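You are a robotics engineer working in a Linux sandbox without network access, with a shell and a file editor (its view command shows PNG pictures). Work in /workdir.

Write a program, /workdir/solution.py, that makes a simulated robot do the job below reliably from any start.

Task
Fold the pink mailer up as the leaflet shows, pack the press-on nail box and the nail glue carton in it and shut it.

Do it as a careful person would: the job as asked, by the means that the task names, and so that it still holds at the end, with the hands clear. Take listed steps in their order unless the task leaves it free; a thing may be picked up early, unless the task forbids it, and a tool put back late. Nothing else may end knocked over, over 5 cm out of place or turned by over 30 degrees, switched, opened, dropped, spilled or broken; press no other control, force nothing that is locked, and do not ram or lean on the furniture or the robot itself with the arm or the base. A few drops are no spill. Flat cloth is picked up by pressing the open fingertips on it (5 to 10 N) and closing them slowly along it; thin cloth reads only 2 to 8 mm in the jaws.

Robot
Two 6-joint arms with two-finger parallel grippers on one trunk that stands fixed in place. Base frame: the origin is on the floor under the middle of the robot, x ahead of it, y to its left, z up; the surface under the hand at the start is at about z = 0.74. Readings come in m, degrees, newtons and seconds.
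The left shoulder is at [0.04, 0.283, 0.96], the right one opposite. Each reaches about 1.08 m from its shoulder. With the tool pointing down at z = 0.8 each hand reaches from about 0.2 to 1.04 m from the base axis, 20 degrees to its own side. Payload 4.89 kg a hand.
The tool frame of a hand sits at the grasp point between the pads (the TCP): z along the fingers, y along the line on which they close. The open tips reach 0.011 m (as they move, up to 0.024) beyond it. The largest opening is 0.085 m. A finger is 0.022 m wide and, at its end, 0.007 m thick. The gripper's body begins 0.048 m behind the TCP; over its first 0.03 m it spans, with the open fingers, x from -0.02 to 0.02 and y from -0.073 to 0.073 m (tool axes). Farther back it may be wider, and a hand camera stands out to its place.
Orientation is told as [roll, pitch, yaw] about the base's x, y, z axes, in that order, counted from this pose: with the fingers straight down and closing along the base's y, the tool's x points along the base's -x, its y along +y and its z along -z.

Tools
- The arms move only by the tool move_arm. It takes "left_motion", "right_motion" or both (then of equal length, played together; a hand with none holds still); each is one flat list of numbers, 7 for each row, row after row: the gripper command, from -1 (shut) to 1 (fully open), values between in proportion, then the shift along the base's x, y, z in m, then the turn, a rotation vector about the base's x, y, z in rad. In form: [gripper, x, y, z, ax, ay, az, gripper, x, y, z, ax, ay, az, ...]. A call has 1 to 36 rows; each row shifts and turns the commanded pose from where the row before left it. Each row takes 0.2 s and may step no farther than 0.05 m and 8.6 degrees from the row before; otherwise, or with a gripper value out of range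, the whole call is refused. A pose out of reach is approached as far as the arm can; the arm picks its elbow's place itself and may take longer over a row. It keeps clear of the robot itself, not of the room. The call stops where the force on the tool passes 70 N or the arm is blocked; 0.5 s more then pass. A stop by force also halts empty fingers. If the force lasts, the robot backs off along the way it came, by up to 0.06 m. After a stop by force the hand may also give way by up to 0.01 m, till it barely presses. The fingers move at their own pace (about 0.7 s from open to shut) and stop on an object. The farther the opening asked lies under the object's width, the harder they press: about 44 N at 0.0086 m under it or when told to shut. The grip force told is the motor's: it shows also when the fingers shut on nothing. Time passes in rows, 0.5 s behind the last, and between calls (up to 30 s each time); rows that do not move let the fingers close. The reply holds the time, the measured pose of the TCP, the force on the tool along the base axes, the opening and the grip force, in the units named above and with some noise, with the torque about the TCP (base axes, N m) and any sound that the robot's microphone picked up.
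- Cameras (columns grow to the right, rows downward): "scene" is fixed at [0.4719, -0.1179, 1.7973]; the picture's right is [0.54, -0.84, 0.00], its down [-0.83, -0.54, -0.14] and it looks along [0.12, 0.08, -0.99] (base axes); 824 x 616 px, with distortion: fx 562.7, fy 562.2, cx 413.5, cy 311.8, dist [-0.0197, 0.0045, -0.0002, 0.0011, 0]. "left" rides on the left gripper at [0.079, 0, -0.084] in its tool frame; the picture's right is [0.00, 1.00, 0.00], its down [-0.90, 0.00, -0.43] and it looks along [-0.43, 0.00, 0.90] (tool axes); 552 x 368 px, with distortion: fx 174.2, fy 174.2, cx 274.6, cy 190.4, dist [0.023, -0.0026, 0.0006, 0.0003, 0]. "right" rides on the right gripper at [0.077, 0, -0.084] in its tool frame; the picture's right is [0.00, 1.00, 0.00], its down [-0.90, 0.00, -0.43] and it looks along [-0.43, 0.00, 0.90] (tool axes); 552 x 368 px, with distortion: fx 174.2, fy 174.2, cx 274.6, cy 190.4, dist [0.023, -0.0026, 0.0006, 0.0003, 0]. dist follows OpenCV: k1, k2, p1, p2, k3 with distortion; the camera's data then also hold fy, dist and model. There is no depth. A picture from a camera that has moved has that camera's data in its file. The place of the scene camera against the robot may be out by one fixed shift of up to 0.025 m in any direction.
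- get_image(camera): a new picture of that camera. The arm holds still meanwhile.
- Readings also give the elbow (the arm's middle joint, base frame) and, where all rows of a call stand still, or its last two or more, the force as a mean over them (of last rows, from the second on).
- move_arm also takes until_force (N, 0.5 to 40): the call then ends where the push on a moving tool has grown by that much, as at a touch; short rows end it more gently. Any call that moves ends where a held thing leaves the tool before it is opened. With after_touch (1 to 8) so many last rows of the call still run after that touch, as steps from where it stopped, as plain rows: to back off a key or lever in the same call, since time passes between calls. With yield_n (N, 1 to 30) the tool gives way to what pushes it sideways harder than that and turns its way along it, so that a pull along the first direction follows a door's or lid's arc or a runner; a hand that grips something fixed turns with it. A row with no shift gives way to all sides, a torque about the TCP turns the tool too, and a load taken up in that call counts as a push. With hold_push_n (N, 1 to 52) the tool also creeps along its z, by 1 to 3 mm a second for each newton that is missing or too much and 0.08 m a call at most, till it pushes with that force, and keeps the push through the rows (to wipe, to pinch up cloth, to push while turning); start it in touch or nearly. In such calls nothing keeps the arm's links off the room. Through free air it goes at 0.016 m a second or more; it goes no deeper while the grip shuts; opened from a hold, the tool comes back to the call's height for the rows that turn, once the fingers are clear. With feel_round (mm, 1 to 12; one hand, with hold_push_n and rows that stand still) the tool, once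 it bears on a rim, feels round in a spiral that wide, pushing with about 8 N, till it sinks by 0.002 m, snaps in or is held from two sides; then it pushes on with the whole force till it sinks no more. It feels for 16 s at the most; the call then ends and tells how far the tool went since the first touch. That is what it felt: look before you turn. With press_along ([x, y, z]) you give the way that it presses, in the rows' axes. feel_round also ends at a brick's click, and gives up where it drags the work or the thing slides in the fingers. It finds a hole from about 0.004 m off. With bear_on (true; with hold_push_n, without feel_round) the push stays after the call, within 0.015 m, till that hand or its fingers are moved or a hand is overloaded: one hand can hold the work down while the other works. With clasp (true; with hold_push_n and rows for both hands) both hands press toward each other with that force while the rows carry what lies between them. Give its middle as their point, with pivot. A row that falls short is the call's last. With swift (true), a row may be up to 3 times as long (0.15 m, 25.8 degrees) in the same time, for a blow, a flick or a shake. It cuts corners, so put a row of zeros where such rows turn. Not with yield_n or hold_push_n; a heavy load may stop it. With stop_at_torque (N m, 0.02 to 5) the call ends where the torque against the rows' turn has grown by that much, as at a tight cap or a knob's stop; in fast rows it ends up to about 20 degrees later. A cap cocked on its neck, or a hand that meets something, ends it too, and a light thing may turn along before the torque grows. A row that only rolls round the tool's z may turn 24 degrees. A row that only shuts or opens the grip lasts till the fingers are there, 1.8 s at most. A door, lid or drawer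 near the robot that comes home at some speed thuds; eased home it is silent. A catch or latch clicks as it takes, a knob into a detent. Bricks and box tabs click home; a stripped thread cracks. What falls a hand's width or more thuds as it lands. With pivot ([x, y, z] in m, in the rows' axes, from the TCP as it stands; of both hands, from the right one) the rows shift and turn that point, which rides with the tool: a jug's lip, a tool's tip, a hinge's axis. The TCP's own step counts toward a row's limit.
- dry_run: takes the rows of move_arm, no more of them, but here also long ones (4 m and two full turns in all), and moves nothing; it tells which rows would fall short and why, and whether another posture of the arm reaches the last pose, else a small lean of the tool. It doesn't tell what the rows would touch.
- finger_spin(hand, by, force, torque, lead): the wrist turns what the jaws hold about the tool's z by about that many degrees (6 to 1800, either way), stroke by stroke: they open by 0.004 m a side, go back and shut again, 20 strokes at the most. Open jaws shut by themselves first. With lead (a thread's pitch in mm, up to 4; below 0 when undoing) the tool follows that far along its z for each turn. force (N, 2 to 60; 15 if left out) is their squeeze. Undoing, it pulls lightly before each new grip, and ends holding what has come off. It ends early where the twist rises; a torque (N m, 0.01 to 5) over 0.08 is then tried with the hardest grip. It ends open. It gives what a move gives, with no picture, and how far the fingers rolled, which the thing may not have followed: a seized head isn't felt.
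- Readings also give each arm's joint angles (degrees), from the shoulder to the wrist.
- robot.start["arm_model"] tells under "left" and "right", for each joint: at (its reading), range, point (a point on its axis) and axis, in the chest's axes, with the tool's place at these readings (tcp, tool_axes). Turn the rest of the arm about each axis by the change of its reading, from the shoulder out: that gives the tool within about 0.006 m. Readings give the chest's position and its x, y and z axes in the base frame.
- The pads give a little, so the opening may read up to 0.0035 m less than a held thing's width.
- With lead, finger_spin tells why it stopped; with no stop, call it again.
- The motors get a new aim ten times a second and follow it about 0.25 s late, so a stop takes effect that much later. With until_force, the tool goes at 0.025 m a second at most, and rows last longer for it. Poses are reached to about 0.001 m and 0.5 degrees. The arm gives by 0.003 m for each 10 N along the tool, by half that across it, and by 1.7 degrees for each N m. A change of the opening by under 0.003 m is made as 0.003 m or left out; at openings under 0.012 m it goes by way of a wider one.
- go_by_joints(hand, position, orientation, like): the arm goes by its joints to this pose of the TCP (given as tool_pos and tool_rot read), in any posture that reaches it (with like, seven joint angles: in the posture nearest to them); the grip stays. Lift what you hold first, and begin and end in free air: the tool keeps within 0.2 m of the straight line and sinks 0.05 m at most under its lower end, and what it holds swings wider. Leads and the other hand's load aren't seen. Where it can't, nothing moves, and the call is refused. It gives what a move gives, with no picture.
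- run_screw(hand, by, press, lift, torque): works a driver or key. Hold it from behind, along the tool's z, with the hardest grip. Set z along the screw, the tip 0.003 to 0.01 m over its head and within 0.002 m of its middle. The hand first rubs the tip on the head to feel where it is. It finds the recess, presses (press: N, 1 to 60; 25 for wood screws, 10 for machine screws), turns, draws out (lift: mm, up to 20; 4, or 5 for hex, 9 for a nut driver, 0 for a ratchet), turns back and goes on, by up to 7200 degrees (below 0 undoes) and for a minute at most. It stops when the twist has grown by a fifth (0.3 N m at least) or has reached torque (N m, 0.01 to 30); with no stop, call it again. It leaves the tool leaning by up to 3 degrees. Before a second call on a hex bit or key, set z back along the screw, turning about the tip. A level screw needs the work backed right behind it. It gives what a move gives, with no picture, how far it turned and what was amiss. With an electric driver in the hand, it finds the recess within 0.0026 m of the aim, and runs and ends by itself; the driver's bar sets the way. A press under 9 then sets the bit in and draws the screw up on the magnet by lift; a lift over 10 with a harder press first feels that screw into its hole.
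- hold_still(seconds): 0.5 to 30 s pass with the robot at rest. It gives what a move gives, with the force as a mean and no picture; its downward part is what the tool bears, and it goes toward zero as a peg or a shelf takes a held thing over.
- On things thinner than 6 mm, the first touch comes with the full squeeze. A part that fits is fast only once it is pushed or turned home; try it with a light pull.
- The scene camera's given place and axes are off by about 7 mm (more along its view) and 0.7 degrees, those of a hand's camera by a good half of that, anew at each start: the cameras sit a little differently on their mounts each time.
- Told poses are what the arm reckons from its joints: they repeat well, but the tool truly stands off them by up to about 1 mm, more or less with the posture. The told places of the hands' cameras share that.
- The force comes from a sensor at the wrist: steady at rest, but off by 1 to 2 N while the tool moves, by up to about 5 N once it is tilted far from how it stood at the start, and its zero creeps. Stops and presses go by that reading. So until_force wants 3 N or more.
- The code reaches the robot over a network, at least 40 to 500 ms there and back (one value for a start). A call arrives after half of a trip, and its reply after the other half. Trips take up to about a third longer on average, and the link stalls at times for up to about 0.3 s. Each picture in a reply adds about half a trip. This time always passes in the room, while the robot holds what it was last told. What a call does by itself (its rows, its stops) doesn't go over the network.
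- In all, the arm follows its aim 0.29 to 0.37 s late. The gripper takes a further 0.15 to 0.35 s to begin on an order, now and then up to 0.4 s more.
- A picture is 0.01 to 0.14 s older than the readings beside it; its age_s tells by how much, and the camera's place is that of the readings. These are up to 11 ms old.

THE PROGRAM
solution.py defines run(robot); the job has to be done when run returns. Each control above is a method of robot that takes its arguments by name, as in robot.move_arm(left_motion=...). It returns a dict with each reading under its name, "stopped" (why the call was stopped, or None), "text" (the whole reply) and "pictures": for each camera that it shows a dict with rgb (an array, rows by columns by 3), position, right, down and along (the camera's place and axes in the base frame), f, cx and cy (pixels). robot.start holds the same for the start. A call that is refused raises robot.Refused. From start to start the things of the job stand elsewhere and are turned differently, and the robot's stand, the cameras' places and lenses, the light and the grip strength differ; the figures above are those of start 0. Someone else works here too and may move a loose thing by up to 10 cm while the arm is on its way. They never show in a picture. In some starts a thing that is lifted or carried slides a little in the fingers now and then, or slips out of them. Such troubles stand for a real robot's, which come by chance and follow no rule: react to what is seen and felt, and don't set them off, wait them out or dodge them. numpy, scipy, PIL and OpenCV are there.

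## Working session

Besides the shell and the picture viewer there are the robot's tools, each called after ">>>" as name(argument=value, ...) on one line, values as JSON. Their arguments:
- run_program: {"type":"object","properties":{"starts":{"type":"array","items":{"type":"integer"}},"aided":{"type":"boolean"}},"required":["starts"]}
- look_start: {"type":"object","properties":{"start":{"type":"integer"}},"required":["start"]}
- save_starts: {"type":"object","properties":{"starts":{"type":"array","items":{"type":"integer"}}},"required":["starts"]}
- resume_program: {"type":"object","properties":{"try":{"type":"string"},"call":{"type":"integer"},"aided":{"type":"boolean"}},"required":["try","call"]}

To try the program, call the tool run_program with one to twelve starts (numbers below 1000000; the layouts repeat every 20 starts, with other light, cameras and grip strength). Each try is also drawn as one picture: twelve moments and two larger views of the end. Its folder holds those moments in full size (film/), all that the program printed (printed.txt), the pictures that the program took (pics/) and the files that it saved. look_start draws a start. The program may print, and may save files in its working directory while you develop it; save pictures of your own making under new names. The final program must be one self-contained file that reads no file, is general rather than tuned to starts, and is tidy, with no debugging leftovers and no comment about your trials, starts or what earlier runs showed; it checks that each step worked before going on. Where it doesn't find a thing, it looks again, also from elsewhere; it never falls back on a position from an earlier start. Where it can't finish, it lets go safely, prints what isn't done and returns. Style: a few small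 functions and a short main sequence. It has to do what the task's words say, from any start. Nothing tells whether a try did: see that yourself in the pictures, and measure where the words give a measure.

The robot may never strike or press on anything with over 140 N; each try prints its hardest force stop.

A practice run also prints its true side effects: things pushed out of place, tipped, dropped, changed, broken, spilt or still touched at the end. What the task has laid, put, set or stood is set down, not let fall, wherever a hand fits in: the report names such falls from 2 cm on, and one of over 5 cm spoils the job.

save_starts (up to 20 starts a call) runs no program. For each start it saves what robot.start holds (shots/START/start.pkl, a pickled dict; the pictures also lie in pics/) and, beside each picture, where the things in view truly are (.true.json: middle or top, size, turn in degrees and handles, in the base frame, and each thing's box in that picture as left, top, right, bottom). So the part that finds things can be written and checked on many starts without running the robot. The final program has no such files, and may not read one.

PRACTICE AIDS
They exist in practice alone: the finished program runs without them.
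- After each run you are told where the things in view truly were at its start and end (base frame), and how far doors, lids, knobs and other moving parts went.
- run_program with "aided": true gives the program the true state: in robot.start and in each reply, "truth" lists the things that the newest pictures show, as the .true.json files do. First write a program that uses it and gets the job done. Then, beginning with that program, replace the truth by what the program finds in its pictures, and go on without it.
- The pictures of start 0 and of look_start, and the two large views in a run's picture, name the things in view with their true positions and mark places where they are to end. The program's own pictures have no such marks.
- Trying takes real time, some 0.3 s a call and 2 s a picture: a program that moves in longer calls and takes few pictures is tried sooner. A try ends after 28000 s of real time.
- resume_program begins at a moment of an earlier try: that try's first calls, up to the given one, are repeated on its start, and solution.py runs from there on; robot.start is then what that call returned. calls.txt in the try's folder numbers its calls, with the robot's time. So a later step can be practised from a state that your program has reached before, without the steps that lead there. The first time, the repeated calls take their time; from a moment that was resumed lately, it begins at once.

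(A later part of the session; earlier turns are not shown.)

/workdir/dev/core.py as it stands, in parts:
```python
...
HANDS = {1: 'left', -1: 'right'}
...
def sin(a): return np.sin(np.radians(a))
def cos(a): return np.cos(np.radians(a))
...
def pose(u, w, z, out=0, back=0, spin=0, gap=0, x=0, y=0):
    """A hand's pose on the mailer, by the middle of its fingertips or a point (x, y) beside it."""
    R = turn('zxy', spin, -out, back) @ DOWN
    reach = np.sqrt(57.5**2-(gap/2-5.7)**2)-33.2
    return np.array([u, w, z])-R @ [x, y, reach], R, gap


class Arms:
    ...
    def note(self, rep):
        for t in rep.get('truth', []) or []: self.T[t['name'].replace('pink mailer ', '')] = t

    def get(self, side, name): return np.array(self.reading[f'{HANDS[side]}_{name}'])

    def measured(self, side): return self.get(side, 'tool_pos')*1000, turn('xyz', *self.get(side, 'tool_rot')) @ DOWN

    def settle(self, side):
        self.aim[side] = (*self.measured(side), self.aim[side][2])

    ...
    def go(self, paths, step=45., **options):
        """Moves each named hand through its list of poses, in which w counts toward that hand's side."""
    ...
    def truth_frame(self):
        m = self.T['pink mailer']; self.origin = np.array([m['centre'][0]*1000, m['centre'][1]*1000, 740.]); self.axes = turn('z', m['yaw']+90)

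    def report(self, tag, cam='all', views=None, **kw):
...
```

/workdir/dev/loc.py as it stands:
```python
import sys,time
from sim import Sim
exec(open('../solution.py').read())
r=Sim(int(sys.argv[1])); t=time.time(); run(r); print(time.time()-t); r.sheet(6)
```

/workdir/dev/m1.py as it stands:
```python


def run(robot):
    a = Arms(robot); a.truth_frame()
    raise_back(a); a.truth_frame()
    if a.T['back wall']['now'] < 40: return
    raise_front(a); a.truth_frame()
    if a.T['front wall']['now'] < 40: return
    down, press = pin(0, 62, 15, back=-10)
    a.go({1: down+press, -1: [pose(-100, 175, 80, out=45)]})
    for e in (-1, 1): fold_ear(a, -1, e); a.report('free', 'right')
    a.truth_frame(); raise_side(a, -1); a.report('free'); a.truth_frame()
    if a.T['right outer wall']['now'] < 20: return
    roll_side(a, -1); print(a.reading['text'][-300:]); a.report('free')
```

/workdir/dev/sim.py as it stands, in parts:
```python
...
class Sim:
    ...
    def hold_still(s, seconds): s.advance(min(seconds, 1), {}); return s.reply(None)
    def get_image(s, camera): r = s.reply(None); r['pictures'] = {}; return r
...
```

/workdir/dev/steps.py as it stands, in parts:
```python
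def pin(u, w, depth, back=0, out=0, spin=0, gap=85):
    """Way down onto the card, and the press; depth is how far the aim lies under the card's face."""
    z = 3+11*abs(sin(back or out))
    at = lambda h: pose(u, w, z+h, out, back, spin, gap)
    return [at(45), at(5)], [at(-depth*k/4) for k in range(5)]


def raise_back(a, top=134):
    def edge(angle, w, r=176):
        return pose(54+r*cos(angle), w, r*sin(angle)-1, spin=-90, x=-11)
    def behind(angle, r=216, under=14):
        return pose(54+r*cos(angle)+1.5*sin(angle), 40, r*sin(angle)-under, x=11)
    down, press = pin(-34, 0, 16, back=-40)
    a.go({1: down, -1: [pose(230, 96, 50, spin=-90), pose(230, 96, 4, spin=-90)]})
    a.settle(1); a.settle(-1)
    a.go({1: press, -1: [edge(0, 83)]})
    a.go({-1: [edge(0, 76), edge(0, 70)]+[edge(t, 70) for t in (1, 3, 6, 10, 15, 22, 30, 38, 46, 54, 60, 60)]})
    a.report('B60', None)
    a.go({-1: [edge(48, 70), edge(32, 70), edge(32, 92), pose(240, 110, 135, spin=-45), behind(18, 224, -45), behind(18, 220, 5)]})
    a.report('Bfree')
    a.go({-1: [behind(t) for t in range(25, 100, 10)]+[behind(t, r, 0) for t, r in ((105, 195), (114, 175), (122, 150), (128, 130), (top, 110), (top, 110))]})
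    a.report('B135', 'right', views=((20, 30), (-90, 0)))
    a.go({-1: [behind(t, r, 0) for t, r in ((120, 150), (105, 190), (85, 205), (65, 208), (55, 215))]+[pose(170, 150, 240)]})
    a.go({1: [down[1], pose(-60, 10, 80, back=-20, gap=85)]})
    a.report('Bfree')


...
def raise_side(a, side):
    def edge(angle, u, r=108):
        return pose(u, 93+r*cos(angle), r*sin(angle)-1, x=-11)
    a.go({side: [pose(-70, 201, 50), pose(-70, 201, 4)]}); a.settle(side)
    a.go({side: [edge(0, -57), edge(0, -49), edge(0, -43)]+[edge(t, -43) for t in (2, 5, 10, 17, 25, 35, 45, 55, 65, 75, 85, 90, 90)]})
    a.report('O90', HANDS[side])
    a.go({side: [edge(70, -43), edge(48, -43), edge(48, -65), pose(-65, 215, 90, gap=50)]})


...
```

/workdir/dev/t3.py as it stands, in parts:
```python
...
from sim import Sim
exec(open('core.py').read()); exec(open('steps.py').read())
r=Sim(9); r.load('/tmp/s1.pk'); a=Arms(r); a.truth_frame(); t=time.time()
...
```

>>> run_program(starts=[9,2], aided=true)

```text
start 9: the program crashed; ended at 10 s after 3 calls; force stops 0; side effects: mailer is still touched; picture: runs/012_start9/film.png
truly, at the start (base frame, m): pink mailer middle [0.503, -0.05, 0.741], turned -90.0 degrees; press-on nail box middle [0.596, 0.234, 0.748], turned 58.0 degrees; pink mailer inside top [0.507, -0.051, 0.743], turned -90.0 degrees; nail glue carton middle [0.575, -0.335, 0.748], turned -110.0 degrees; pink mailer right inner wall middle [0.502, -0.239, 0.741], turned to 0.0 degrees (shut 90.0, open 0.0); pink mailer right back ear middle [0.584, -0.165, 0.741], turned to 0.0 degrees (shut 90.0, open 0.0); pink mailer right wall top middle [0.502, -0.206, 0.741], turned to 0.0 degrees (shut 90.0, open 0.0); pink mailer right lid wing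 middle [0.668, -0.155, 0.741], turned to 0.0 degrees (shut 90.0, open 0.0); pink mailer left inner wall middle [0.504, 0.138, 0.741], turned to 0.0 degrees (shut 90.0, open 0.0); pink mailer left wall top middle [0.504, 0.105, 0.741], turned to 0.0 degrees (shut 90.0, open 0.0); pink mailer right outer wall middle [0.502, -0.173, 0.741], turned to -0.0 degrees (shut 90.0, open 0.0); pink mailer left outer wall middle [0.503, 0.073, 0.741], turned to -0.0 degrees (shut 90.0, open 0.0); pink mailer left back ear middle [0.585, 0.063, 0.741], turned to 0.0 degrees (shut 90.0, open 0.0); pink mailer left front ear middle [0.421, 0.064, 0.741], turned to -0.0 degrees (shut 90.0, open 0.0); pink mailer right front ear middle [0.42, -0.164, 0.741], turned to -0.0 degrees (shut 90.0, open 0.0); pink mailer left lid wing middle [0.669, 0.052, 0.741], turned to 0.0 degrees (shut 90.0, open 0.0)
truly, at the end (base frame, m): pink mailer middle [0.503, -0.049, 0.741], turned -89.0 degrees; press-on nail box middle [0.596, 0.234, 0.748], turned 58.0 degrees; pink mailer inside top [0.507, -0.049, 0.743], turned -89.0 degrees; nail glue carton middle [0.575, -0.335, 0.748], turned -110.0 degrees; pink mailer front wall middle [0.42, -0.051, 0.742], turned to 0.6 degrees (shut 90.0, open 0.0); pink mailer right front ear middle [0.424, -0.165, 0.742], turned to 0.1 degrees (shut 90.0, open 0.0); pink mailer left front ear middle [0.418, 0.062, 0.742], turned to 0.0 degrees (shut 90.0, open 0.0); pink mailer back wall middle [0.586, -0.047, 0.744], turned to 5.6 degrees (shut 90.0, open 0.0); pink mailer right outer wall middle [0.506, -0.172, 0.742], turned to 0.4 degrees (shut 90.0, open 0.0); pink mailer left outer wall middle [0.5, 0.074, 0.742], turned to 0.5 degrees (shut 90.0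, open 0.0); pink mailer right wall top middle [0.507, -0.205, 0.742], turned to -0.0 degrees (shut 90.0, open 0.0); pink mailer left wall top middle [0.499, 0.107, 0.742], turned to -0.0 degrees (shut 90.0, open 0.0); pink mailer right back ear middle [0.588, -0.161, 0.744], turned to 0.0 degrees (shut 90.0, open 0.0); pink mailer right lid wing middle [0.671, -0.149, 0.751], turned to 0.0 degrees (shut 90.0, open 0.0); pink mailer left back ear middle [0.582, 0.066, 0.744], turned to 0.1 degrees (shut 90.0, open 0.0); pink mailer lid middle [0.668, -0.045, 0.751], turned to -1.6 degrees (shut 90.0, open 0.0)
truly, parts that move: pink mailer right inner wall turns from 90 (shut) to 0 (open) degrees: 0 at the start, 0 to 0 on the way, 0 at the end; pink mailer right back ear turns from 90 (shut) to 0 (open) degrees: 0 at the start, 0 to 0 on the way, 0 at the end; pink mailer right wall top turns from 90 (shut) to 0 (open) degrees: 0 at the start, 0 to 0 on the way, -0 at the end; pink mailer right lid wing turns from 90 (shut) to 0 (open) degrees: 0 at the start, 0 to 0 on the way, 0 at the end; pink mailer left inner wall turns from 90 (shut) to 0 (open) degrees: 0 at the start, 0 to 0 on the way, 0 at the end; pink mailer left wall top turns from 90 (shut) to 0 (open) degrees: 0 at the start, 0 to 0 on the way, -0 at the end; pink mailer right outer wall turns from 90 (shut) to 0 (open) degrees: -0 at the start, -0 to 0.4 on the way, 0.4 at the end; pink mailer left outer wall turns from 90 (shut) to 0 (open) degrees: -0 at the start, -0 to 0.5 on the way, 0.5 at the end
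Traceback (most recent call last):
  File "solution.py", line 162, in run
    raise_back(a); a.truth_frame()
    ~~~~~~~~~~^^^
  File "solution.py", line 95, in raise_back
    a.report('B60', None)
    ~~~~~~~~^^^^^^^^^^^^^
  File "solution.py", line 67, in report
    if hasattr(self.robot, 'shot'): self.robot.shot(tag, **({'views': views} if views else {}), **kw)
                                    ~~~~~~~~~~~~~~~^^^^^^^^^^^^^^^^^^^^^^^^^^^^^^^^^^^^^^^^^^^^^^^^^^
TypeError: Robot.__getattr__.<locals>.call() takes 0 positional arguments but 1 was given

start 2: the program crashed; ended at 9 s after 3 calls; force stops 0; side effects: mailer is still touched; mailer flap is still touched; picture: runs/012_start2/film.png
truly, at the start (base frame, m): pink mailer middle [0.451, -0.05, 0.741], turned -92.0 degrees; press-on nail box middle [0.53, 0.334, 0.748], turned 118.0 degrees; pink mailer inside top [0.455, -0.05, 0.743], turned -92.0 degrees; nail glue carton middle [0.519, -0.338, 0.748], turned 156.0 degrees; pink mailer left lid wing middle [0.621, 0.048, 0.741], turned to 0.0 degrees (shut 90.0, open 0.0); pink mailer left back ear middle [0.537, 0.061, 0.741], turned to 0.0 degrees (shut 90.0, open 0.0); pink mailer left inner wall middle [0.458, 0.138, 0.741], turned to 0.0 degrees (shut 90.0, open 0.0); pink mailer left wall top middle [0.457, 0.106, 0.741], turned to 0.0 degrees (shut 90.0, open 0.0); pink mailer left outer wall middle [0.455, 0.073, 0.741], turned to -0.0 degrees (shut 90.0, open 0.0); pink mailer lid middle [0.617, -0.056, 0.741], turned to -0.0 degrees (shut 90.0, open 0.0); pink mailer tuck flap middle [0.695, -0.058, 0.741], turned to -0.0 degrees (shut 90.0, open 0.0); leaflet middle [0.868, -0.035, 0.873], turned -97.0 degrees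; pink mailer back wall middle [0.535, -0.053, 0.741], turned to -0.0 degrees (shut 90.0, open 0.0); pink mailer right lid wing middle [0.614, -0.159, 0.741], turned to 0.0 degrees (shut 90.0, open 0.0); pink mailer left front ear middle [0.373, 0.066, 0.741], turned to -0.0 degrees (shut 90.0, open 0.0); pink mailer right back ear middle [0.53, -0.166, 0.741], turned to 0.0 degrees (shut 90.0, open 0.0)
truly, at the end (base frame, m): pink mailer middle [0.452, -0.049, 0.742], turned -90.0 degrees; press-on nail box middle [0.53, 0.334, 0.748], turned 118.0 degrees; pink mailer inside top [0.456, -0.049, 0.743], turned -90.0 degrees; nail glue carton middle [0.519, -0.338, 0.748], turned 156.0 degrees; pink mailer front wall middle [0.368, -0.048, 0.742], turned to 0.7 degrees (shut 90.0, open 0.0); pink mailer right lid wing middle [0.563, -0.153, 0.837], turned to 0.0 degrees (shut 90.0, open 0.0); pink mailer tuck flap middle [0.598, -0.05, 0.907], turned to -0.3 degrees (shut 90.0, open 0.0); pink mailer back wall middle [0.523, -0.049, 0.766], turned to 53.3 degrees (shut 90.0, open 0.0); pink mailer lid middle [0.564, -0.05, 0.836], turned to 10.7 degrees (shut 90.0, open 0.0); pink mailer right front ear middle [0.369, -0.162, 0.742], turned to 0.1 degrees (shut 90.0, open 0.0); pink mailer left front ear middle [0.37, 0.066, 0.742], turned to 0.0 degrees (shut 90.0, open 0.0); pink mailer right outer wall middle [0.451, -0.172, 0.742], turned to 0.5 degrees (shut 90.0, open 0.0); pink mailer left outer wall middle [0.453, 0.074, 0.742], turned to 0.5 degrees (shut 90.0, open 0.0); pink mailer right back ear middle [0.522, -0.163, 0.764], turned to 0.1 degrees (shut 90.0, open 0.0); pink mailer left back ear middle [0.523, 0.064, 0.764], turned to 0.1 degrees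 (shut 90.0, open 0.0); pink mailer right wall top middle [0.45, -0.205, 0.742], turned to -0.0 degrees (shut 90.0, open 0.0)
truly, parts that move: pink mailer left lid wing turns from 90 (shut) to 0 (open) degrees: 0 at the start, 0 to 0 on the way, 0 at the end; pink mailer left back ear turns from 90 (shut) to 0 (open) degrees: 0 at the start, 0 to 0.1 on the way, 0.1 at the end; pink mailer left inner wall turns from 90 (shut) to 0 (open) degrees: 0 at the start, 0 to 0 on the way, 0 at the end; pink mailer left wall top turns from 90 (shut) to 0 (open) degrees: 0 at the start, 0 to 0 on the way, -0 at the end; pink mailer left outer wall turns from 90 (shut) to 0 (open) degrees: -0 at the start, -0 to 0.5 on the way, 0.5 at the end; pink mailer lid turns from 90 (shut) to 0 (open) degrees: -0 at the start, -0 to 10.7 on the way, 10.7 at the end; pink mailer tuck flap turns from 90 (shut) to 0 (open) degrees: -0 at the start, -0.3 to -0 on the way, -0.3 at the end; pink mailer back wall turns from 90 (shut) to 0 (open) degrees: -0 at the start, -0 to 53.3 on the way, 53.3 at the end
Traceback (most recent call last):
  File "solution.py", line 162, in run
    raise_back(a); a.truth_frame()
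    ~~~~~~~~~~^^^
  File "solution.py", line 95, in raise_back
    a.report('B60', None)
    ~~~~~~~~^^^^^^^^^^^^^
  File "solution.py", line 67, in report
    if hasattr(self.robot, 'shot'): self.robot.shot(tag, **({'views': views} if views else {}), **kw)
                                    ~~~~~~~~~~~~~~~^^^^^^^^^^^^^^^^^^^^^^^^^^^^^^^^^^^^^^^^^^^^^^^^^^
TypeError: Robot.__getattr__.<locals>.call() takes 0 positional arguments but 1 was given
```

```bash
cd /workdir/dev; python3 - <<'E'
s=open('core.py').read()
s=s.replace("if hasattr(self.robot, 'shot'):","if type(self.robot).__name__ == 'Sim':")
open('core.py','w').write(s)
s=open('steps.py').read()
s=s.replace("""    def edge(angle, w, r=176):
        return pose(54+r*cos(angle), w, r*sin(angle)-1, spin=-90, x=-11)""","""    def edge(angle, w, r=176):
        return pose(54+r*cos(angle), w, r*sin(angle)-1, back=-min(angle, 20), spin=-90, x=-11)""")
s=s.replace("""    a.go({-1: [edge(0, 76), edge(0, 70)]+[edge(t, 70) for t in (1, 3, 6, 10, 15, 22, 30, 38, 46, 54, 60, 60)]})
""","""    a.go({-1: [edge(0, 76), edge(0, 69)]+[edge(t, 69) for t in (1, 3, 7, 13, 20, 20, 20)]})
    a.report('B20', 'right')
    a.go({-1: [edge(12, 69), edge(7, 72), edge(7, 84), edge(0, 84), edge(0, 76), edge(0, 70)]+[edge(t, 70) for t in (3, 9, 17, 25, 33, 41, 49, 56, 56, 56)]})
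""").replace("a.report('B60', None)","a.report('B60', 'right')").replace("edge(48, 70), edge(32, 70), edge(32, 92)","edge(42, 70), edge(27, 70), edge(27, 92)")
s=s.replace("""        return pose(u, 93+r*cos(angle), r*sin(angle)-1, x=-11)""","""        return pose(u, 93+r*cos(angle), r*sin(angle)-1, out=-tilt, x=-11)""").replace("def edge(angle, u, r=108):","def edge(angle, u, tilt=0, r=108):")
s=s.replace("""edge(0, -43)]+[edge(t, -43) for t in (2, 5, 10, 17, 25, 35, 45, 55, 65, 75, 85, 90, 90)]})""","""edge(0, -43)]+[edge(t, -43, t) for t in (2, 5, 10, 16, 22, 22, 22)]})
    a.report('O22', HANDS[side])
    a.go({side: [edge(14, -43, 14), edge(8, -46, 8), edge(8, -58, 4), edge(0, -58), edge(0, -49), edge(0, -43)]+[edge(t, -43) for t in (5, 12, 20, 30, 40, 50, 60, 70, 80, 86, 86)]})""")
s=s.replace("edge(70, -43), edge(48, -43), edge(48, -65)","edge(62, -43), edge(42, -43), edge(42, -65)")
open('steps.py','w').write(s)
E
cat core.py steps.py m1.py > ../solution.py; python3 loc.py 9 | cut -c1-150
```

```text
B20 t6.3  lF[-1,2,42]o84.9 rF[3,-8,0]o0.0 box -0,1,2 y0.7 t0 | BW16 L6
B60 t9.8  lF[0,3,43]o85.0 rF[-1,-6,-4]o0.0 box 0,1,2 y0.8 t1 | BW54 L5
Bfree t13.7  lF[0,3,42]o85.0 rF[0,0,0]o0.0 box -0,1,2 y0.8 t0 | BW23
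B135 t16.8  lF[0,2,42]o85.0 rF[3,0,2]o0.0 box -0,1,2 y0.8 t0 | BW131 L7 LBE-2 RBE-2
Bfree t20.6  lF[0,0,0]o84.2 rF[0,0,0]o0.0 box -1,1,2 y0.7 t0 | BW66
F90 t28.8  lF[4,1,46]o85.0 rF[-5,0,4]o0.0 box 0,0,2 y0.7 t0 |
F135 t34.3  lF[0,0,27]o84.7 rF[-10,0,6]o0.0 box 2,-0,2 y0.8 t0 | FW134 BW66 LFE-3 RFE-3
Ffree t35.8  lF[0,1,27]o84.9 rF[0,0,0]o0.0 box 2,-0,2 y0.8 t0 | FW69 BW66
ear t42.0  lF[1,0,40]o85.0 rF[2,-1,1]o0.0 box -2,2,1 y0.8 t0 | FW60 BW66 RFE177
free t43.5  lF[0,0,40]o85.0 rF[0,0,0]o0.0 box -2,2,1 y0.8 t0 | FW70 BW66 RFE94
ear t47.6  lF[0,0,40]o85.0 rF[-3,-1,1]o0.0 box -2,2,1 y0.8 t0 | FW70 BW50 RFE94 RBE179
free t49.1  lF[0,0,40]o85.0 rF[0,0,0]o0.0 box -2,2,1 y0.8 t0 | FW70 BW66 RFE94 RBE94
O22 t53.3  lF[2,1,40]o85.0 rF[-6,-2,0]o0.0 box 2,0,1 y1.5 t0 | FW70 BW66 RFE94 RBE94 ROW18 RWT4 RIW3
O90 t57.0  lF[3,1,40]o85.0 rF[-1,-1,0]o0.0 box 2,0,1 y1.5 t0 | FW70 BW66 RFE94 RBE94 ROW87 RWT3 RIW3
free t58.3  lF[2,1,40]o85.0 rF[0,0,0]o48.5 box 2,0,1 y1.5 t0 | FW70 BW66 RFE94 RBE94 ROW43
up t61.4  lF[2,0,40]o85.0 rF[0,-1,0]o48.4 box -0,0,1 y1.5 t0 | FW70 BW66 RFE94 RBE94 ROW87 RWT4 RIW3
over t62.7  lF[2,0,40]o85.0 rF[0,-1,4]o48.8 box -0,0,1 y1.4 t0 | FW68 BW65 RFE106 RBE104 ROW95 RWT66 RIW21
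down t64.0  lF[2,0,40]o85.0 rF[0,2,2]o36.6 box -0,0,1 y1.4 t0 | FW68 BW66 RFE89 RBE89 ROW88 RWT69 RIW84
shut t65.9  lF[1,0,40]o85.0 rF[0,-1,1]o9.6 box -0,0,1 y1.5 t0 | FW66 BW64 RFE89 RBE89 ROW89 RWT66 RIW114

free t67.0  lF[1,0,40]o85.0 rF[0,0,0]o28.2 box -0,-0,1 y1.5 t0 | FW70 BW66 RFE94 RBE94 ROW48 RWT36 RIW59
14.397125244140625
```

>>> run_program(starts=[9,2], aided=true)

```text
start 9: the program ran to its end; ended at 29 s after 17 calls; force stops 0; side effects: none; picture: runs/013_start9/film.png
truly, at the start (base frame, m): pink mailer middle [0.503, -0.05, 0.741], turned -90.0 degrees; press-on nail box middle [0.596, 0.234, 0.748], turned 58.0 degrees; pink mailer inside top [0.507, -0.051, 0.743], turned -90.0 degrees; nail glue carton middle [0.575, -0.335, 0.748], turned -110.0 degrees; pink mailer right inner wall middle [0.502, -0.239, 0.741], turned to 0.0 degrees (shut 90.0, open 0.0); pink mailer right back ear middle [0.584, -0.165, 0.741], turned to 0.0 degrees (shut 90.0, open 0.0); pink mailer right wall top middle [0.502, -0.206, 0.741], turned to 0.0 degrees (shut 90.0, open 0.0); pink mailer right lid wing middle [0.668, -0.155, 0.741], turned to 0.0 degrees (shut 90.0, open 0.0); pink mailer left inner wall middle [0.504, 0.138, 0.741], turned to 0.0 degrees (shut 90.0, open 0.0); pink mailer left wall top middle [0.504, 0.105, 0.741], turned to 0.0 degrees (shut 90.0, open 0.0); pink mailer right outer wall middle [0.502, -0.173, 0.741], turned to -0.0 degrees (shut 90.0, open 0.0); pink mailer left outer wall middle [0.503, 0.073, 0.741], turned to -0.0 degrees (shut 90.0, open 0.0); pink mailer left back ear middle [0.585, 0.063, 0.741], turned to 0.0 degrees (shut 90.0, open 0.0); pink mailer left front ear middle [0.421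, 0.064, 0.741], turned to -0.0 degrees (shut 90.0, open 0.0); pink mailer right front ear middle [0.42, -0.164, 0.741], turned to -0.0 degrees (shut 90.0, open 0.0); pink mailer left lid wing middle [0.669, 0.052, 0.741], turned to 0.0 degrees (shut 90.0, open 0.0)
truly, at the end (base frame, m): pink mailer middle [0.503, -0.049, 0.742], turned -89.0 degrees; press-on nail box middle [0.596, 0.234, 0.748], turned 58.0 degrees; pink mailer inside top [0.507, -0.049, 0.743], turned -89.0 degrees; nail glue carton middle [0.575, -0.335, 0.748], turned -110.0 degrees; pink mailer front wall middle [0.42, -0.051, 0.742], turned to 0.8 degrees (shut 90.0, open 0.0); pink mailer left front ear middle [0.418, 0.062, 0.742], turned to 0.0 degrees (shut 90.0, open 0.0); pink mailer right front ear middle [0.423, -0.165, 0.742], turned to 0.1 degrees (shut 90.0, open 0.0); pink mailer left outer wall middle [0.5, 0.074, 0.742], turned to 0.5 degrees (shut 90.0, open 0.0); pink mailer back wall middle [0.586, -0.048, 0.742], turned to -0.0 degrees (shut 90.0, open 0.0); pink mailer right outer wall middle [0.505, -0.172, 0.742], turned to 0.5 degrees (shut 90.0, open 0.0); pink mailer left wall top middle [0.499, 0.106, 0.742], turned to -0.0 degrees (shut 90.0, open 0.0); pink mailer right wall top middle [0.506, -0.205, 0.742], turned to -0.0 degrees (shut 90.0, open 0.0); pink mailer left back ear middle [0.582, 0.066, 0.742], turned to 0.1 degrees (shut 90.0, open 0.0); pink mailer left inner wall middle [0.499, 0.139, 0.742], turned to -0.0 degrees (shut 90.0, open 0.0); pink mailer right back ear middle [0.587, -0.161, 0.742], turned to 0.1 degrees (shut 90.0, open 0.0); pink mailer right inner wall middle [0.507, -0.237, 0.742], turned to -0.0 degrees (shut 90.0, open 0.0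)
truly, parts that move: pink mailer right inner wall turns from 90 (shut) to 0 (open) degrees: 0 at the start, 0 to 0 on the way, -0 at the end; pink mailer right back ear turns from 90 (shut) to 0 (open) degrees: 0 at the start, 0 to 0.1 on the way, 0.1 at the end; pink mailer right wall top turns from 90 (shut) to 0 (open) degrees: 0 at the start, 0 to 0 on the way, -0 at the end; pink mailer right lid wing turns from 90 (shut) to 0 (open) degrees: 0 at the start, 0 to 0.3 on the way, 0.3 at the end; pink mailer left inner wall turns from 90 (shut) to 0 (open) degrees: 0 at the start, 0 to 0 on the way, -0 at the end; pink mailer left wall top turns from 90 (shut) to 0 (open) degrees: 0 at the start, 0 to 0 on the way, -0 at the end; pink mailer right outer wall turns from 90 (shut) to 0 (open) degrees: -0 at the start, -0 to 0.5 on the way, 0.5 at the end; pink mailer left outer wall turns from 90 (shut) to 0 (open) degrees: -0 at the start, -0 to 0.6 on the way, 0.5 at the end
B20 t8.2  lF[-1,3,35]o86.0 rF[0,-1,0]o0.0 box 0,1,1 y1.0 t0 |
B60 t12.7  lF[-1,3,35]o86.0 rF[0,-1,0]o0.0 box 0,1,1 y1.0 t0 |
Bfree t17.6  lF[-1,3,35]o86.0 rF[0,0,0]o0.0 box 0,1,1 y1.0 t0 |
B135 t22.6  lF[-1,2,35]o86.0 rF[0,0,0]o0.0 box 0,1,1 y1.0 t0 |
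Bfree t28.0  lF[0,-1,0]o85.1 rF[0,0,0]o0.0 box 0,1,2 y1.0 t0 |

start 2: the program ran to its end; ended at 28 s after 17 calls; force stops 0; side effects: none; picture: runs/013_start2/film.png
truly, at the start (base frame, m): pink mailer middle [0.451, -0.05, 0.741], turned -92.0 degrees; press-on nail box middle [0.53, 0.334, 0.748], turned 118.0 degrees; pink mailer inside top [0.455, -0.05, 0.743], turned -92.0 degrees; nail glue carton middle [0.519, -0.338, 0.748], turned 156.0 degrees; pink mailer left lid wing middle [0.621, 0.048, 0.741], turned to 0.0 degrees (shut 90.0, open 0.0); pink mailer left back ear middle [0.537, 0.061, 0.741], turned to 0.0 degrees (shut 90.0, open 0.0); pink mailer left inner wall middle [0.458, 0.138, 0.741], turned to 0.0 degrees (shut 90.0, open 0.0); pink mailer left wall top middle [0.457, 0.106, 0.741], turned to 0.0 degrees (shut 90.0, open 0.0); pink mailer left outer wall middle [0.455, 0.073, 0.741], turned to -0.0 degrees (shut 90.0, open 0.0); pink mailer lid middle [0.617, -0.056, 0.741], turned to -0.0 degrees (shut 90.0, open 0.0); pink mailer tuck flap middle [0.695, -0.058, 0.741], turned to -0.0 degrees (shut 90.0, open 0.0); leaflet middle [0.868, -0.035, 0.873], turned -97.0 degrees; pink mailer back wall middle [0.535, -0.053, 0.741], turned to -0.0 degrees (shut 90.0, open 0.0); pink mailer right lid wing middle [0.614, -0.159, 0.741], turned to 0.0 degrees (shut 90.0, open 0.0); pink mailer left front ear middle [0.373, 0.066, 0.741], turned to -0.0 degrees (shut 90.0, open 0.0); pink mailer right back ear middle [0.53, -0.166, 0.741], turned to 0.0 degrees (shut 90.0, open 0.0)
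truly, at the end (base frame, m): pink mailer middle [0.451, -0.049, 0.742], turned -91.0 degrees; press-on nail box middle [0.53, 0.334, 0.748], turned 118.0 degrees; pink mailer inside top [0.455, -0.049, 0.743], turned -91.0 degrees; nail glue carton middle [0.519, -0.338, 0.748], turned 156.0 degrees; pink mailer front wall middle [0.368, -0.048, 0.742], turned to 0.7 degrees (shut 90.0, open 0.0); pink mailer left front ear middle [0.37, 0.065, 0.742], turned to 0.0 degrees (shut 90.0, open 0.0); pink mailer right front ear middle [0.368, -0.162, 0.742], turned to 0.1 degrees (shut 90.0, open 0.0); pink mailer left outer wall middle [0.453, 0.074, 0.742], turned to 0.5 degrees (shut 90.0, open 0.0); pink mailer back wall middle [0.535, -0.05, 0.741], turned to 0.0 degrees (shut 90.0, open 0.0); pink mailer right outer wall middle [0.45, -0.172, 0.742], turned to 0.5 degrees (shut 90.0, open 0.0); pink mailer left wall top middle [0.453, 0.107, 0.742], turned to -0.0 degrees (shut 90.0, open 0.0); pink mailer left back ear middle [0.535, 0.064, 0.742], turned to 0.1 degrees (shut 90.0, open 0.0); pink mailer right wall top middle [0.449, -0.205, 0.742], turned to -0.0 degrees (shut 90.0, open 0.0); pink mailer left inner wall middle [0.453, 0.139, 0.742], turned to -0.0 degrees (shut 90.0, open 0.0); pink mailer right back ear middle [0.532, -0.164, 0.742], turned to 0.0 degrees (shut 90.0, open 0.0); pink mailer right inner wall middle [0.449, -0.237, 0.742], turned to -0.0 degrees (shut 90.0, open 0.0)
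truly, parts that move: pink mailer left lid wing turns from 90 (shut) to 0 (open) degrees: 0 at the start, 0 to 0 on the way, 0 at the end; pink mailer left back ear turns from 90 (shut) to 0 (open) degrees: 0 at the start, 0 to 0.1 on the way, 0.1 at the end; pink mailer left inner wall turns from 90 (shut) to 0 (open) degrees: 0 at the start, 0 to 0 on the way, -0 at the end; pink mailer left wall top turns from 90 (shut) to 0 (open) degrees: 0 at the start, 0 to 0 on the way, -0 at the end; pink mailer left outer wall turns from 90 (shut) to 0 (open) degrees: -0 at the start, -0 to 0.5 on the way, 0.5 at the end; pink mailer lid turns from 90 (shut) to 0 (open) degrees: -0 at the start, -0 to 0.1 on the way, 0.1 at the end; pink mailer tuck flap turns from 90 (shut) to 0 (open) degrees: -0 at the start, -0 to 0.5 on the way, 0.5 at the end; pink mailer back wall turns from 90 (shut) to 0 (open) degrees: -0 at the start, -0 to -0 on the way, 0 at the end
B20 t7.8  lF[-2,5,37]o85.9 rF[-1,0,0]o0.0 box -0,1,1 y-1.0 t0 |
B60 t12.2  lF[-2,5,37]o85.9 rF[-1,0,0]o0.0 box -0,1,1 y-1.0 t0 |
Bfree t16.9  lF[-2,5,37]o85.9 rF[0,0,0]o0.0 box -0,1,1 y-1.0 t0 |
B135 t21.4  lF[-2,4,37]o85.9 rF[0,0,0]o0.0 box -0,1,1 y-1.0 t0 |
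Bfree t26.6  lF[0,0,0]o85.3 rF[0,0,0]o0.0 box -0,1,2 y-1.0 t0 |
```

```bash
cd /workdir/dev; cat > m2.py <<'E'


def run(robot):
    a = Arms(robot); a.truth_frame()
    def st():
        p, R = a.measured(-1); t = a.axes.T @ (p+R @ [-11, 0, 24]-a.origin); f = a.axes.T @ a.get(-1, 'wrist_force')
        return f"w{-t[1]:.1f} z{t[2]:.1f} F{-f[1]:.1f},{f[2]:.1f}"
    down, press = pin(-34, 0, 18, back=-40)
    a.go({1: down, -1: [pose(230, 96, 50, spin=-90), pose(230, 96, 4, spin=-90)]})
    a.settle(1); a.settle(-1); a.go({1: press})
    for over, z, co, out in ((6, -1, 0, 0), (3, -1, 0, 0), (10, -1, 0, 0), (6, -3, 0, 0), (6, -1, 1, 0), (6, -1, 0, -10), (6, -1, 0, 4)):
        def edge(angle, w, r=176):
            return pose(54+r*cos(angle), w, r*sin(angle)+z+max(0, 22*sin(out)), out=out, back=-co*angle, spin=-90, x=-11)
        a.go({-1: [edge(2, 86), edge(0, 86), edge(0, 86)]}); s0 = st()
        a.go({-1: [edge(0, 76), edge(0, 76-over)]+[edge(0, 76-over)]*2}); s1 = st()
        a.go({-1: [edge(t, 76-over) for t in (1, 3, 6, 6, 6)]}); s2 = st()
        a.reading = robot.hold_still(seconds=1.5); s3 = st()
        a.note(robot.get_image(camera='left'))
        print(over, z, co, out, '|', s0, '|', s1, '|', s2, '|', s3, '|', a.T['back wall']['now'], a.T['lid']['now'], a.T['pink mailer']['yaw'])
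        a.go({-1: [edge(3, 76-over), edge(3, 88)]})
        a.truth_frame()
E
cat core.py steps.py m2.py > ../solution.py; python3 loc.py 9 2>&1| cut -c1-150 | head -8
```

```text
6 -1 0 0 | w86.0 z0.2 F-0.0,3.1 | w73.7 z0.2 F8.8,3.4 | w73.1 z17.1 F7.4,-0.7 | w73.1 z17.1 F7.3,-0.6 | 3.7 2.9 -89.5
3 -1 0 0 | w86.0 z0.2 F-0.1,3.1 | w75.9 z0.2 F6.9,3.3 | w75.7 z17.1 F6.4,-0.7 | w75.6 z17.1 F6.2,-0.7 | 3.5 2.7 -89.4
10 -1 0 0 | w86.0 z0.2 F-0.0,3.1 | w70.3 z0.2 F10.3,3.4 | w69.9 z17.1 F9.1,-0.6 | w69.8 z17.1 F9.0,-0.6 | 3.7 3.0 -88.3
6 -3 0 0 | w85.9 z0.2 F-0.3,8.5 | w75.5 z0.1 F13.3,8.9 | w73.8 z15.1 F8.9,-0.5 | w73.7 z15.1 F8.7,-0.5 | 3.2 2.6 -87.9
6 -1 1 0 | w86.0 z0.2 F-0.1,3.1 | w74.3 z0.2 F10.1,3.4 | w73.7 z17.1 F8.9,-0.6 | w73.7 z17.1 F8.8,-0.6 | 3.6 2.9 -87.4
6 -1 0 -10 | w85.9 z0.2 F-0.3,3.1 | w74.1 z0.2 F9.7,3.2 | w73.7 z17.2 F8.7,-0.6 | w73.7 z17.2 F8.6,-0.6 | 3.5 2.8 -86.9
6 -1 0 4 | w86.2 z1.7 F0.3,3.0 | w73.9 z1.5 F9.4,3.0 | w73.8 z18.6 F8.7,-0.7 | w73.6 z18.6 F8.7,-0.6 | 3.7 2.9 -86.4
10.751426458358765
```

>>> run_program(starts=[9], aided=true)

```text
start 9: the program ran to its end; ended at 72 s after 44 calls; force stops 0; side effects: mailer is still touched; picture: runs/014_start9/film.png
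truly, at the start (base frame, m): pink mailer middle [0.503, -0.05, 0.741], turned -90.0 degrees; press-on nail box middle [0.596, 0.234, 0.748], turned 58.0 degrees; pink mailer inside top [0.507, -0.051, 0.743], turned -90.0 degrees; nail glue carton middle [0.575, -0.335, 0.748], turned -110.0 degrees; pink mailer right inner wall middle [0.502, -0.239, 0.741], turned to 0.0 degrees (shut 90.0, open 0.0); pink mailer right back ear middle [0.584, -0.165, 0.741], turned to 0.0 degrees (shut 90.0, open 0.0); pink mailer right wall top middle [0.502, -0.206, 0.741], turned to 0.0 degrees (shut 90.0, open 0.0); pink mailer right lid wing middle [0.668, -0.155, 0.741], turned to 0.0 degrees (shut 90.0, open 0.0); pink mailer left inner wall middle [0.504, 0.138, 0.741], turned to 0.0 degrees (shut 90.0, open 0.0); pink mailer left wall top middle [0.504, 0.105, 0.741], turned to 0.0 degrees (shut 90.0, open 0.0); pink mailer right outer wall middle [0.502, -0.173, 0.741], turned to -0.0 degrees (shut 90.0, open 0.0); pink mailer left outer wall middle [0.503, 0.073, 0.741], turned to -0.0 degrees (shut 90.0, open 0.0); pink mailer left back ear middle [0.585, 0.063, 0.741], turned to 0.0 degrees (shut 90.0, open 0.0); pink mailer left front ear middle [0.421, 0.064, 0.741], turned to -0.0 degrees (shut 90.0, open 0.0); pink mailer right front ear middle [0.42, -0.164, 0.741], turned to -0.0 degrees (shut 90.0, open 0.0); pink mailer left lid wing middle [0.669, 0.052, 0.741], turned to 0.0 degrees (shut 90.0, open 0.0)
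truly, at the end (base frame, m): pink mailer middle [0.501, -0.044, 0.741], turned -82.0 degrees; press-on nail box middle [0.596, 0.234, 0.748], turned 58.0 degrees; pink mailer inside top [0.505, -0.043, 0.743], turned -82.0 degrees; nail glue carton middle [0.575, -0.335, 0.748], turned -110.0 degrees; pink mailer front wall middle [0.419, -0.055, 0.742], turned to 1.1 degrees (shut 90.0, open 0.0); pink mailer right lid wing middle [0.68, -0.123, 0.742], turned to 0.0 degrees (shut 90.0, open 0.0); pink mailer tuck flap middle [0.743, -0.01, 0.742], turned to 0.4 degrees (shut 90.0, open 0.0); pink mailer right front ear middle [0.436, -0.168, 0.742], turned to 0.1 degrees (shut 90.0, open 0.0); pink mailer back wall middle [0.584, -0.032, 0.741], turned to -0.0 degrees (shut 90.0, open 0.0); pink mailer left front ear middle [0.404, 0.058, 0.742], turned to 0.0 degrees (shut 90.0, open 0.0); pink mailer lid middle [0.665, -0.021, 0.742], turned to 0.0 degrees (shut 90.0, open 0.0); pink mailer right outer wall middle [0.519, -0.165, 0.742], turned to 0.8 degrees (shut 90.0, open 0.0); pink mailer left outer wall middle [0.484, 0.078, 0.742], turned to 0.5 degrees (shut 90.0, open 0.0); pink mailer right back ear middle [0.599, -0.145, 0.742], turned to 0.1 degrees (shut 90.0, open 0.0); pink mailer right wall top middle [0.523, -0.198, 0.742], turned to -0.0 degrees (shut 90.0, open 0.0); pink mailer left wall top middle [0.48, 0.111, 0.742], turned to -0.0 degrees (shut 90.0, open 0.0)
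truly, parts that move: pink mailer right inner wall turns from 90 (shut) to 0 (open) degrees: 0 at the start, 0 to 0 on the way, 0 at the end; pink mailer right back ear turns from 90 (shut) to 0 (open) degrees: 0 at the start, 0 to 0.1 on the way, 0.1 at the end; pink mailer right wall top turns from 90 (shut) to 0 (open) degrees: 0 at the start, 0 to 0 on the way, -0 at the end; pink mailer right lid wing turns from 90 (shut) to 0 (open) degrees: 0 at the start, 0 to 0 on the way, 0 at the end; pink mailer left inner wall turns from 90 (shut) to 0 (open) degrees: 0 at the start, 0 to 0 on the way, 0 at the end; pink mailer left wall top turns from 90 (shut) to 0 (open) degrees: 0 at the start, 0 to 0 on the way, -0 at the end; pink mailer right outer wall turns from 90 (shut) to 0 (open) degrees: -0 at the start, -0 to 0.8 on the way, 0.8 at the end; pink mailer left outer wall turns from 90 (shut) to 0 (open) degrees: -0 at the start, -0 to 0.7 on the way, 0.5 at the end
6 -1 0 0 | w85.7 z-0.1 F-0.0,0.5 | w73.5 z-0.4 F8.5,0.7 | w72.4 z17.8 F6.6,-0.3 | w72.1 z18.3 F5.8,-0.2 | 4.2 3.0 -89.0
3 -1 0 0 | w86.1 z-0.1 F0.3,1.1 | w76.2 z-0.2 F8.8,0.8 | w75.2 z17.7 F7.6,-1.4 | w74.9 z17.8 F7.2,-1.3 | 4.3 2.6 -88.0
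10 -1 0 0 | w85.8 z-0.1 F0.4,1.1 | w69.5 z-0.3 F9.0,1.0 | w69.0 z17.5 F7.9,-0.7 | w68.7 z17.7 F7.0,-0.7 | 4.1 3.0 -86.0
6 -3 0 0 | w86.4 z-0.4 F1.1,4.5 | w74.9 z-0.3 F12.6,6.4 | w73.6 z15.4 F8.6,-1.2 | w73.3 z15.5 F7.5,-1.1 | 3.8 2.3 -85.0
6 -1 1 0 | w86.2 z-0.2 F-0.6,1.2 | w73.2 z-0.2 F8.8,1.1 | w72.9 z17.9 F8.0,-0.5 | w72.7 z17.9 F7.5,-0.7 | 4.0 2.9 -84.0
6 -1 0 -10 | w85.8 z-0.2 F0.8,1.4 | w72.9 z-0.3 F8.9,1.0 | w72.3 z17.3 F7.8,-0.7 | w72.1 z17.4 F7.2,-0.6 | 3.8 2.9 -83.0
6 -1 0 4 | w86.0 z1.5 F-0.6,2.9 | w73.8 z1.3 F8.4,0.6 | w73.2 z19.0 F6.8,-1.3 | w73.0 z19.1 F6.6,-1.2 | 4.1 2.6 -82.0
```

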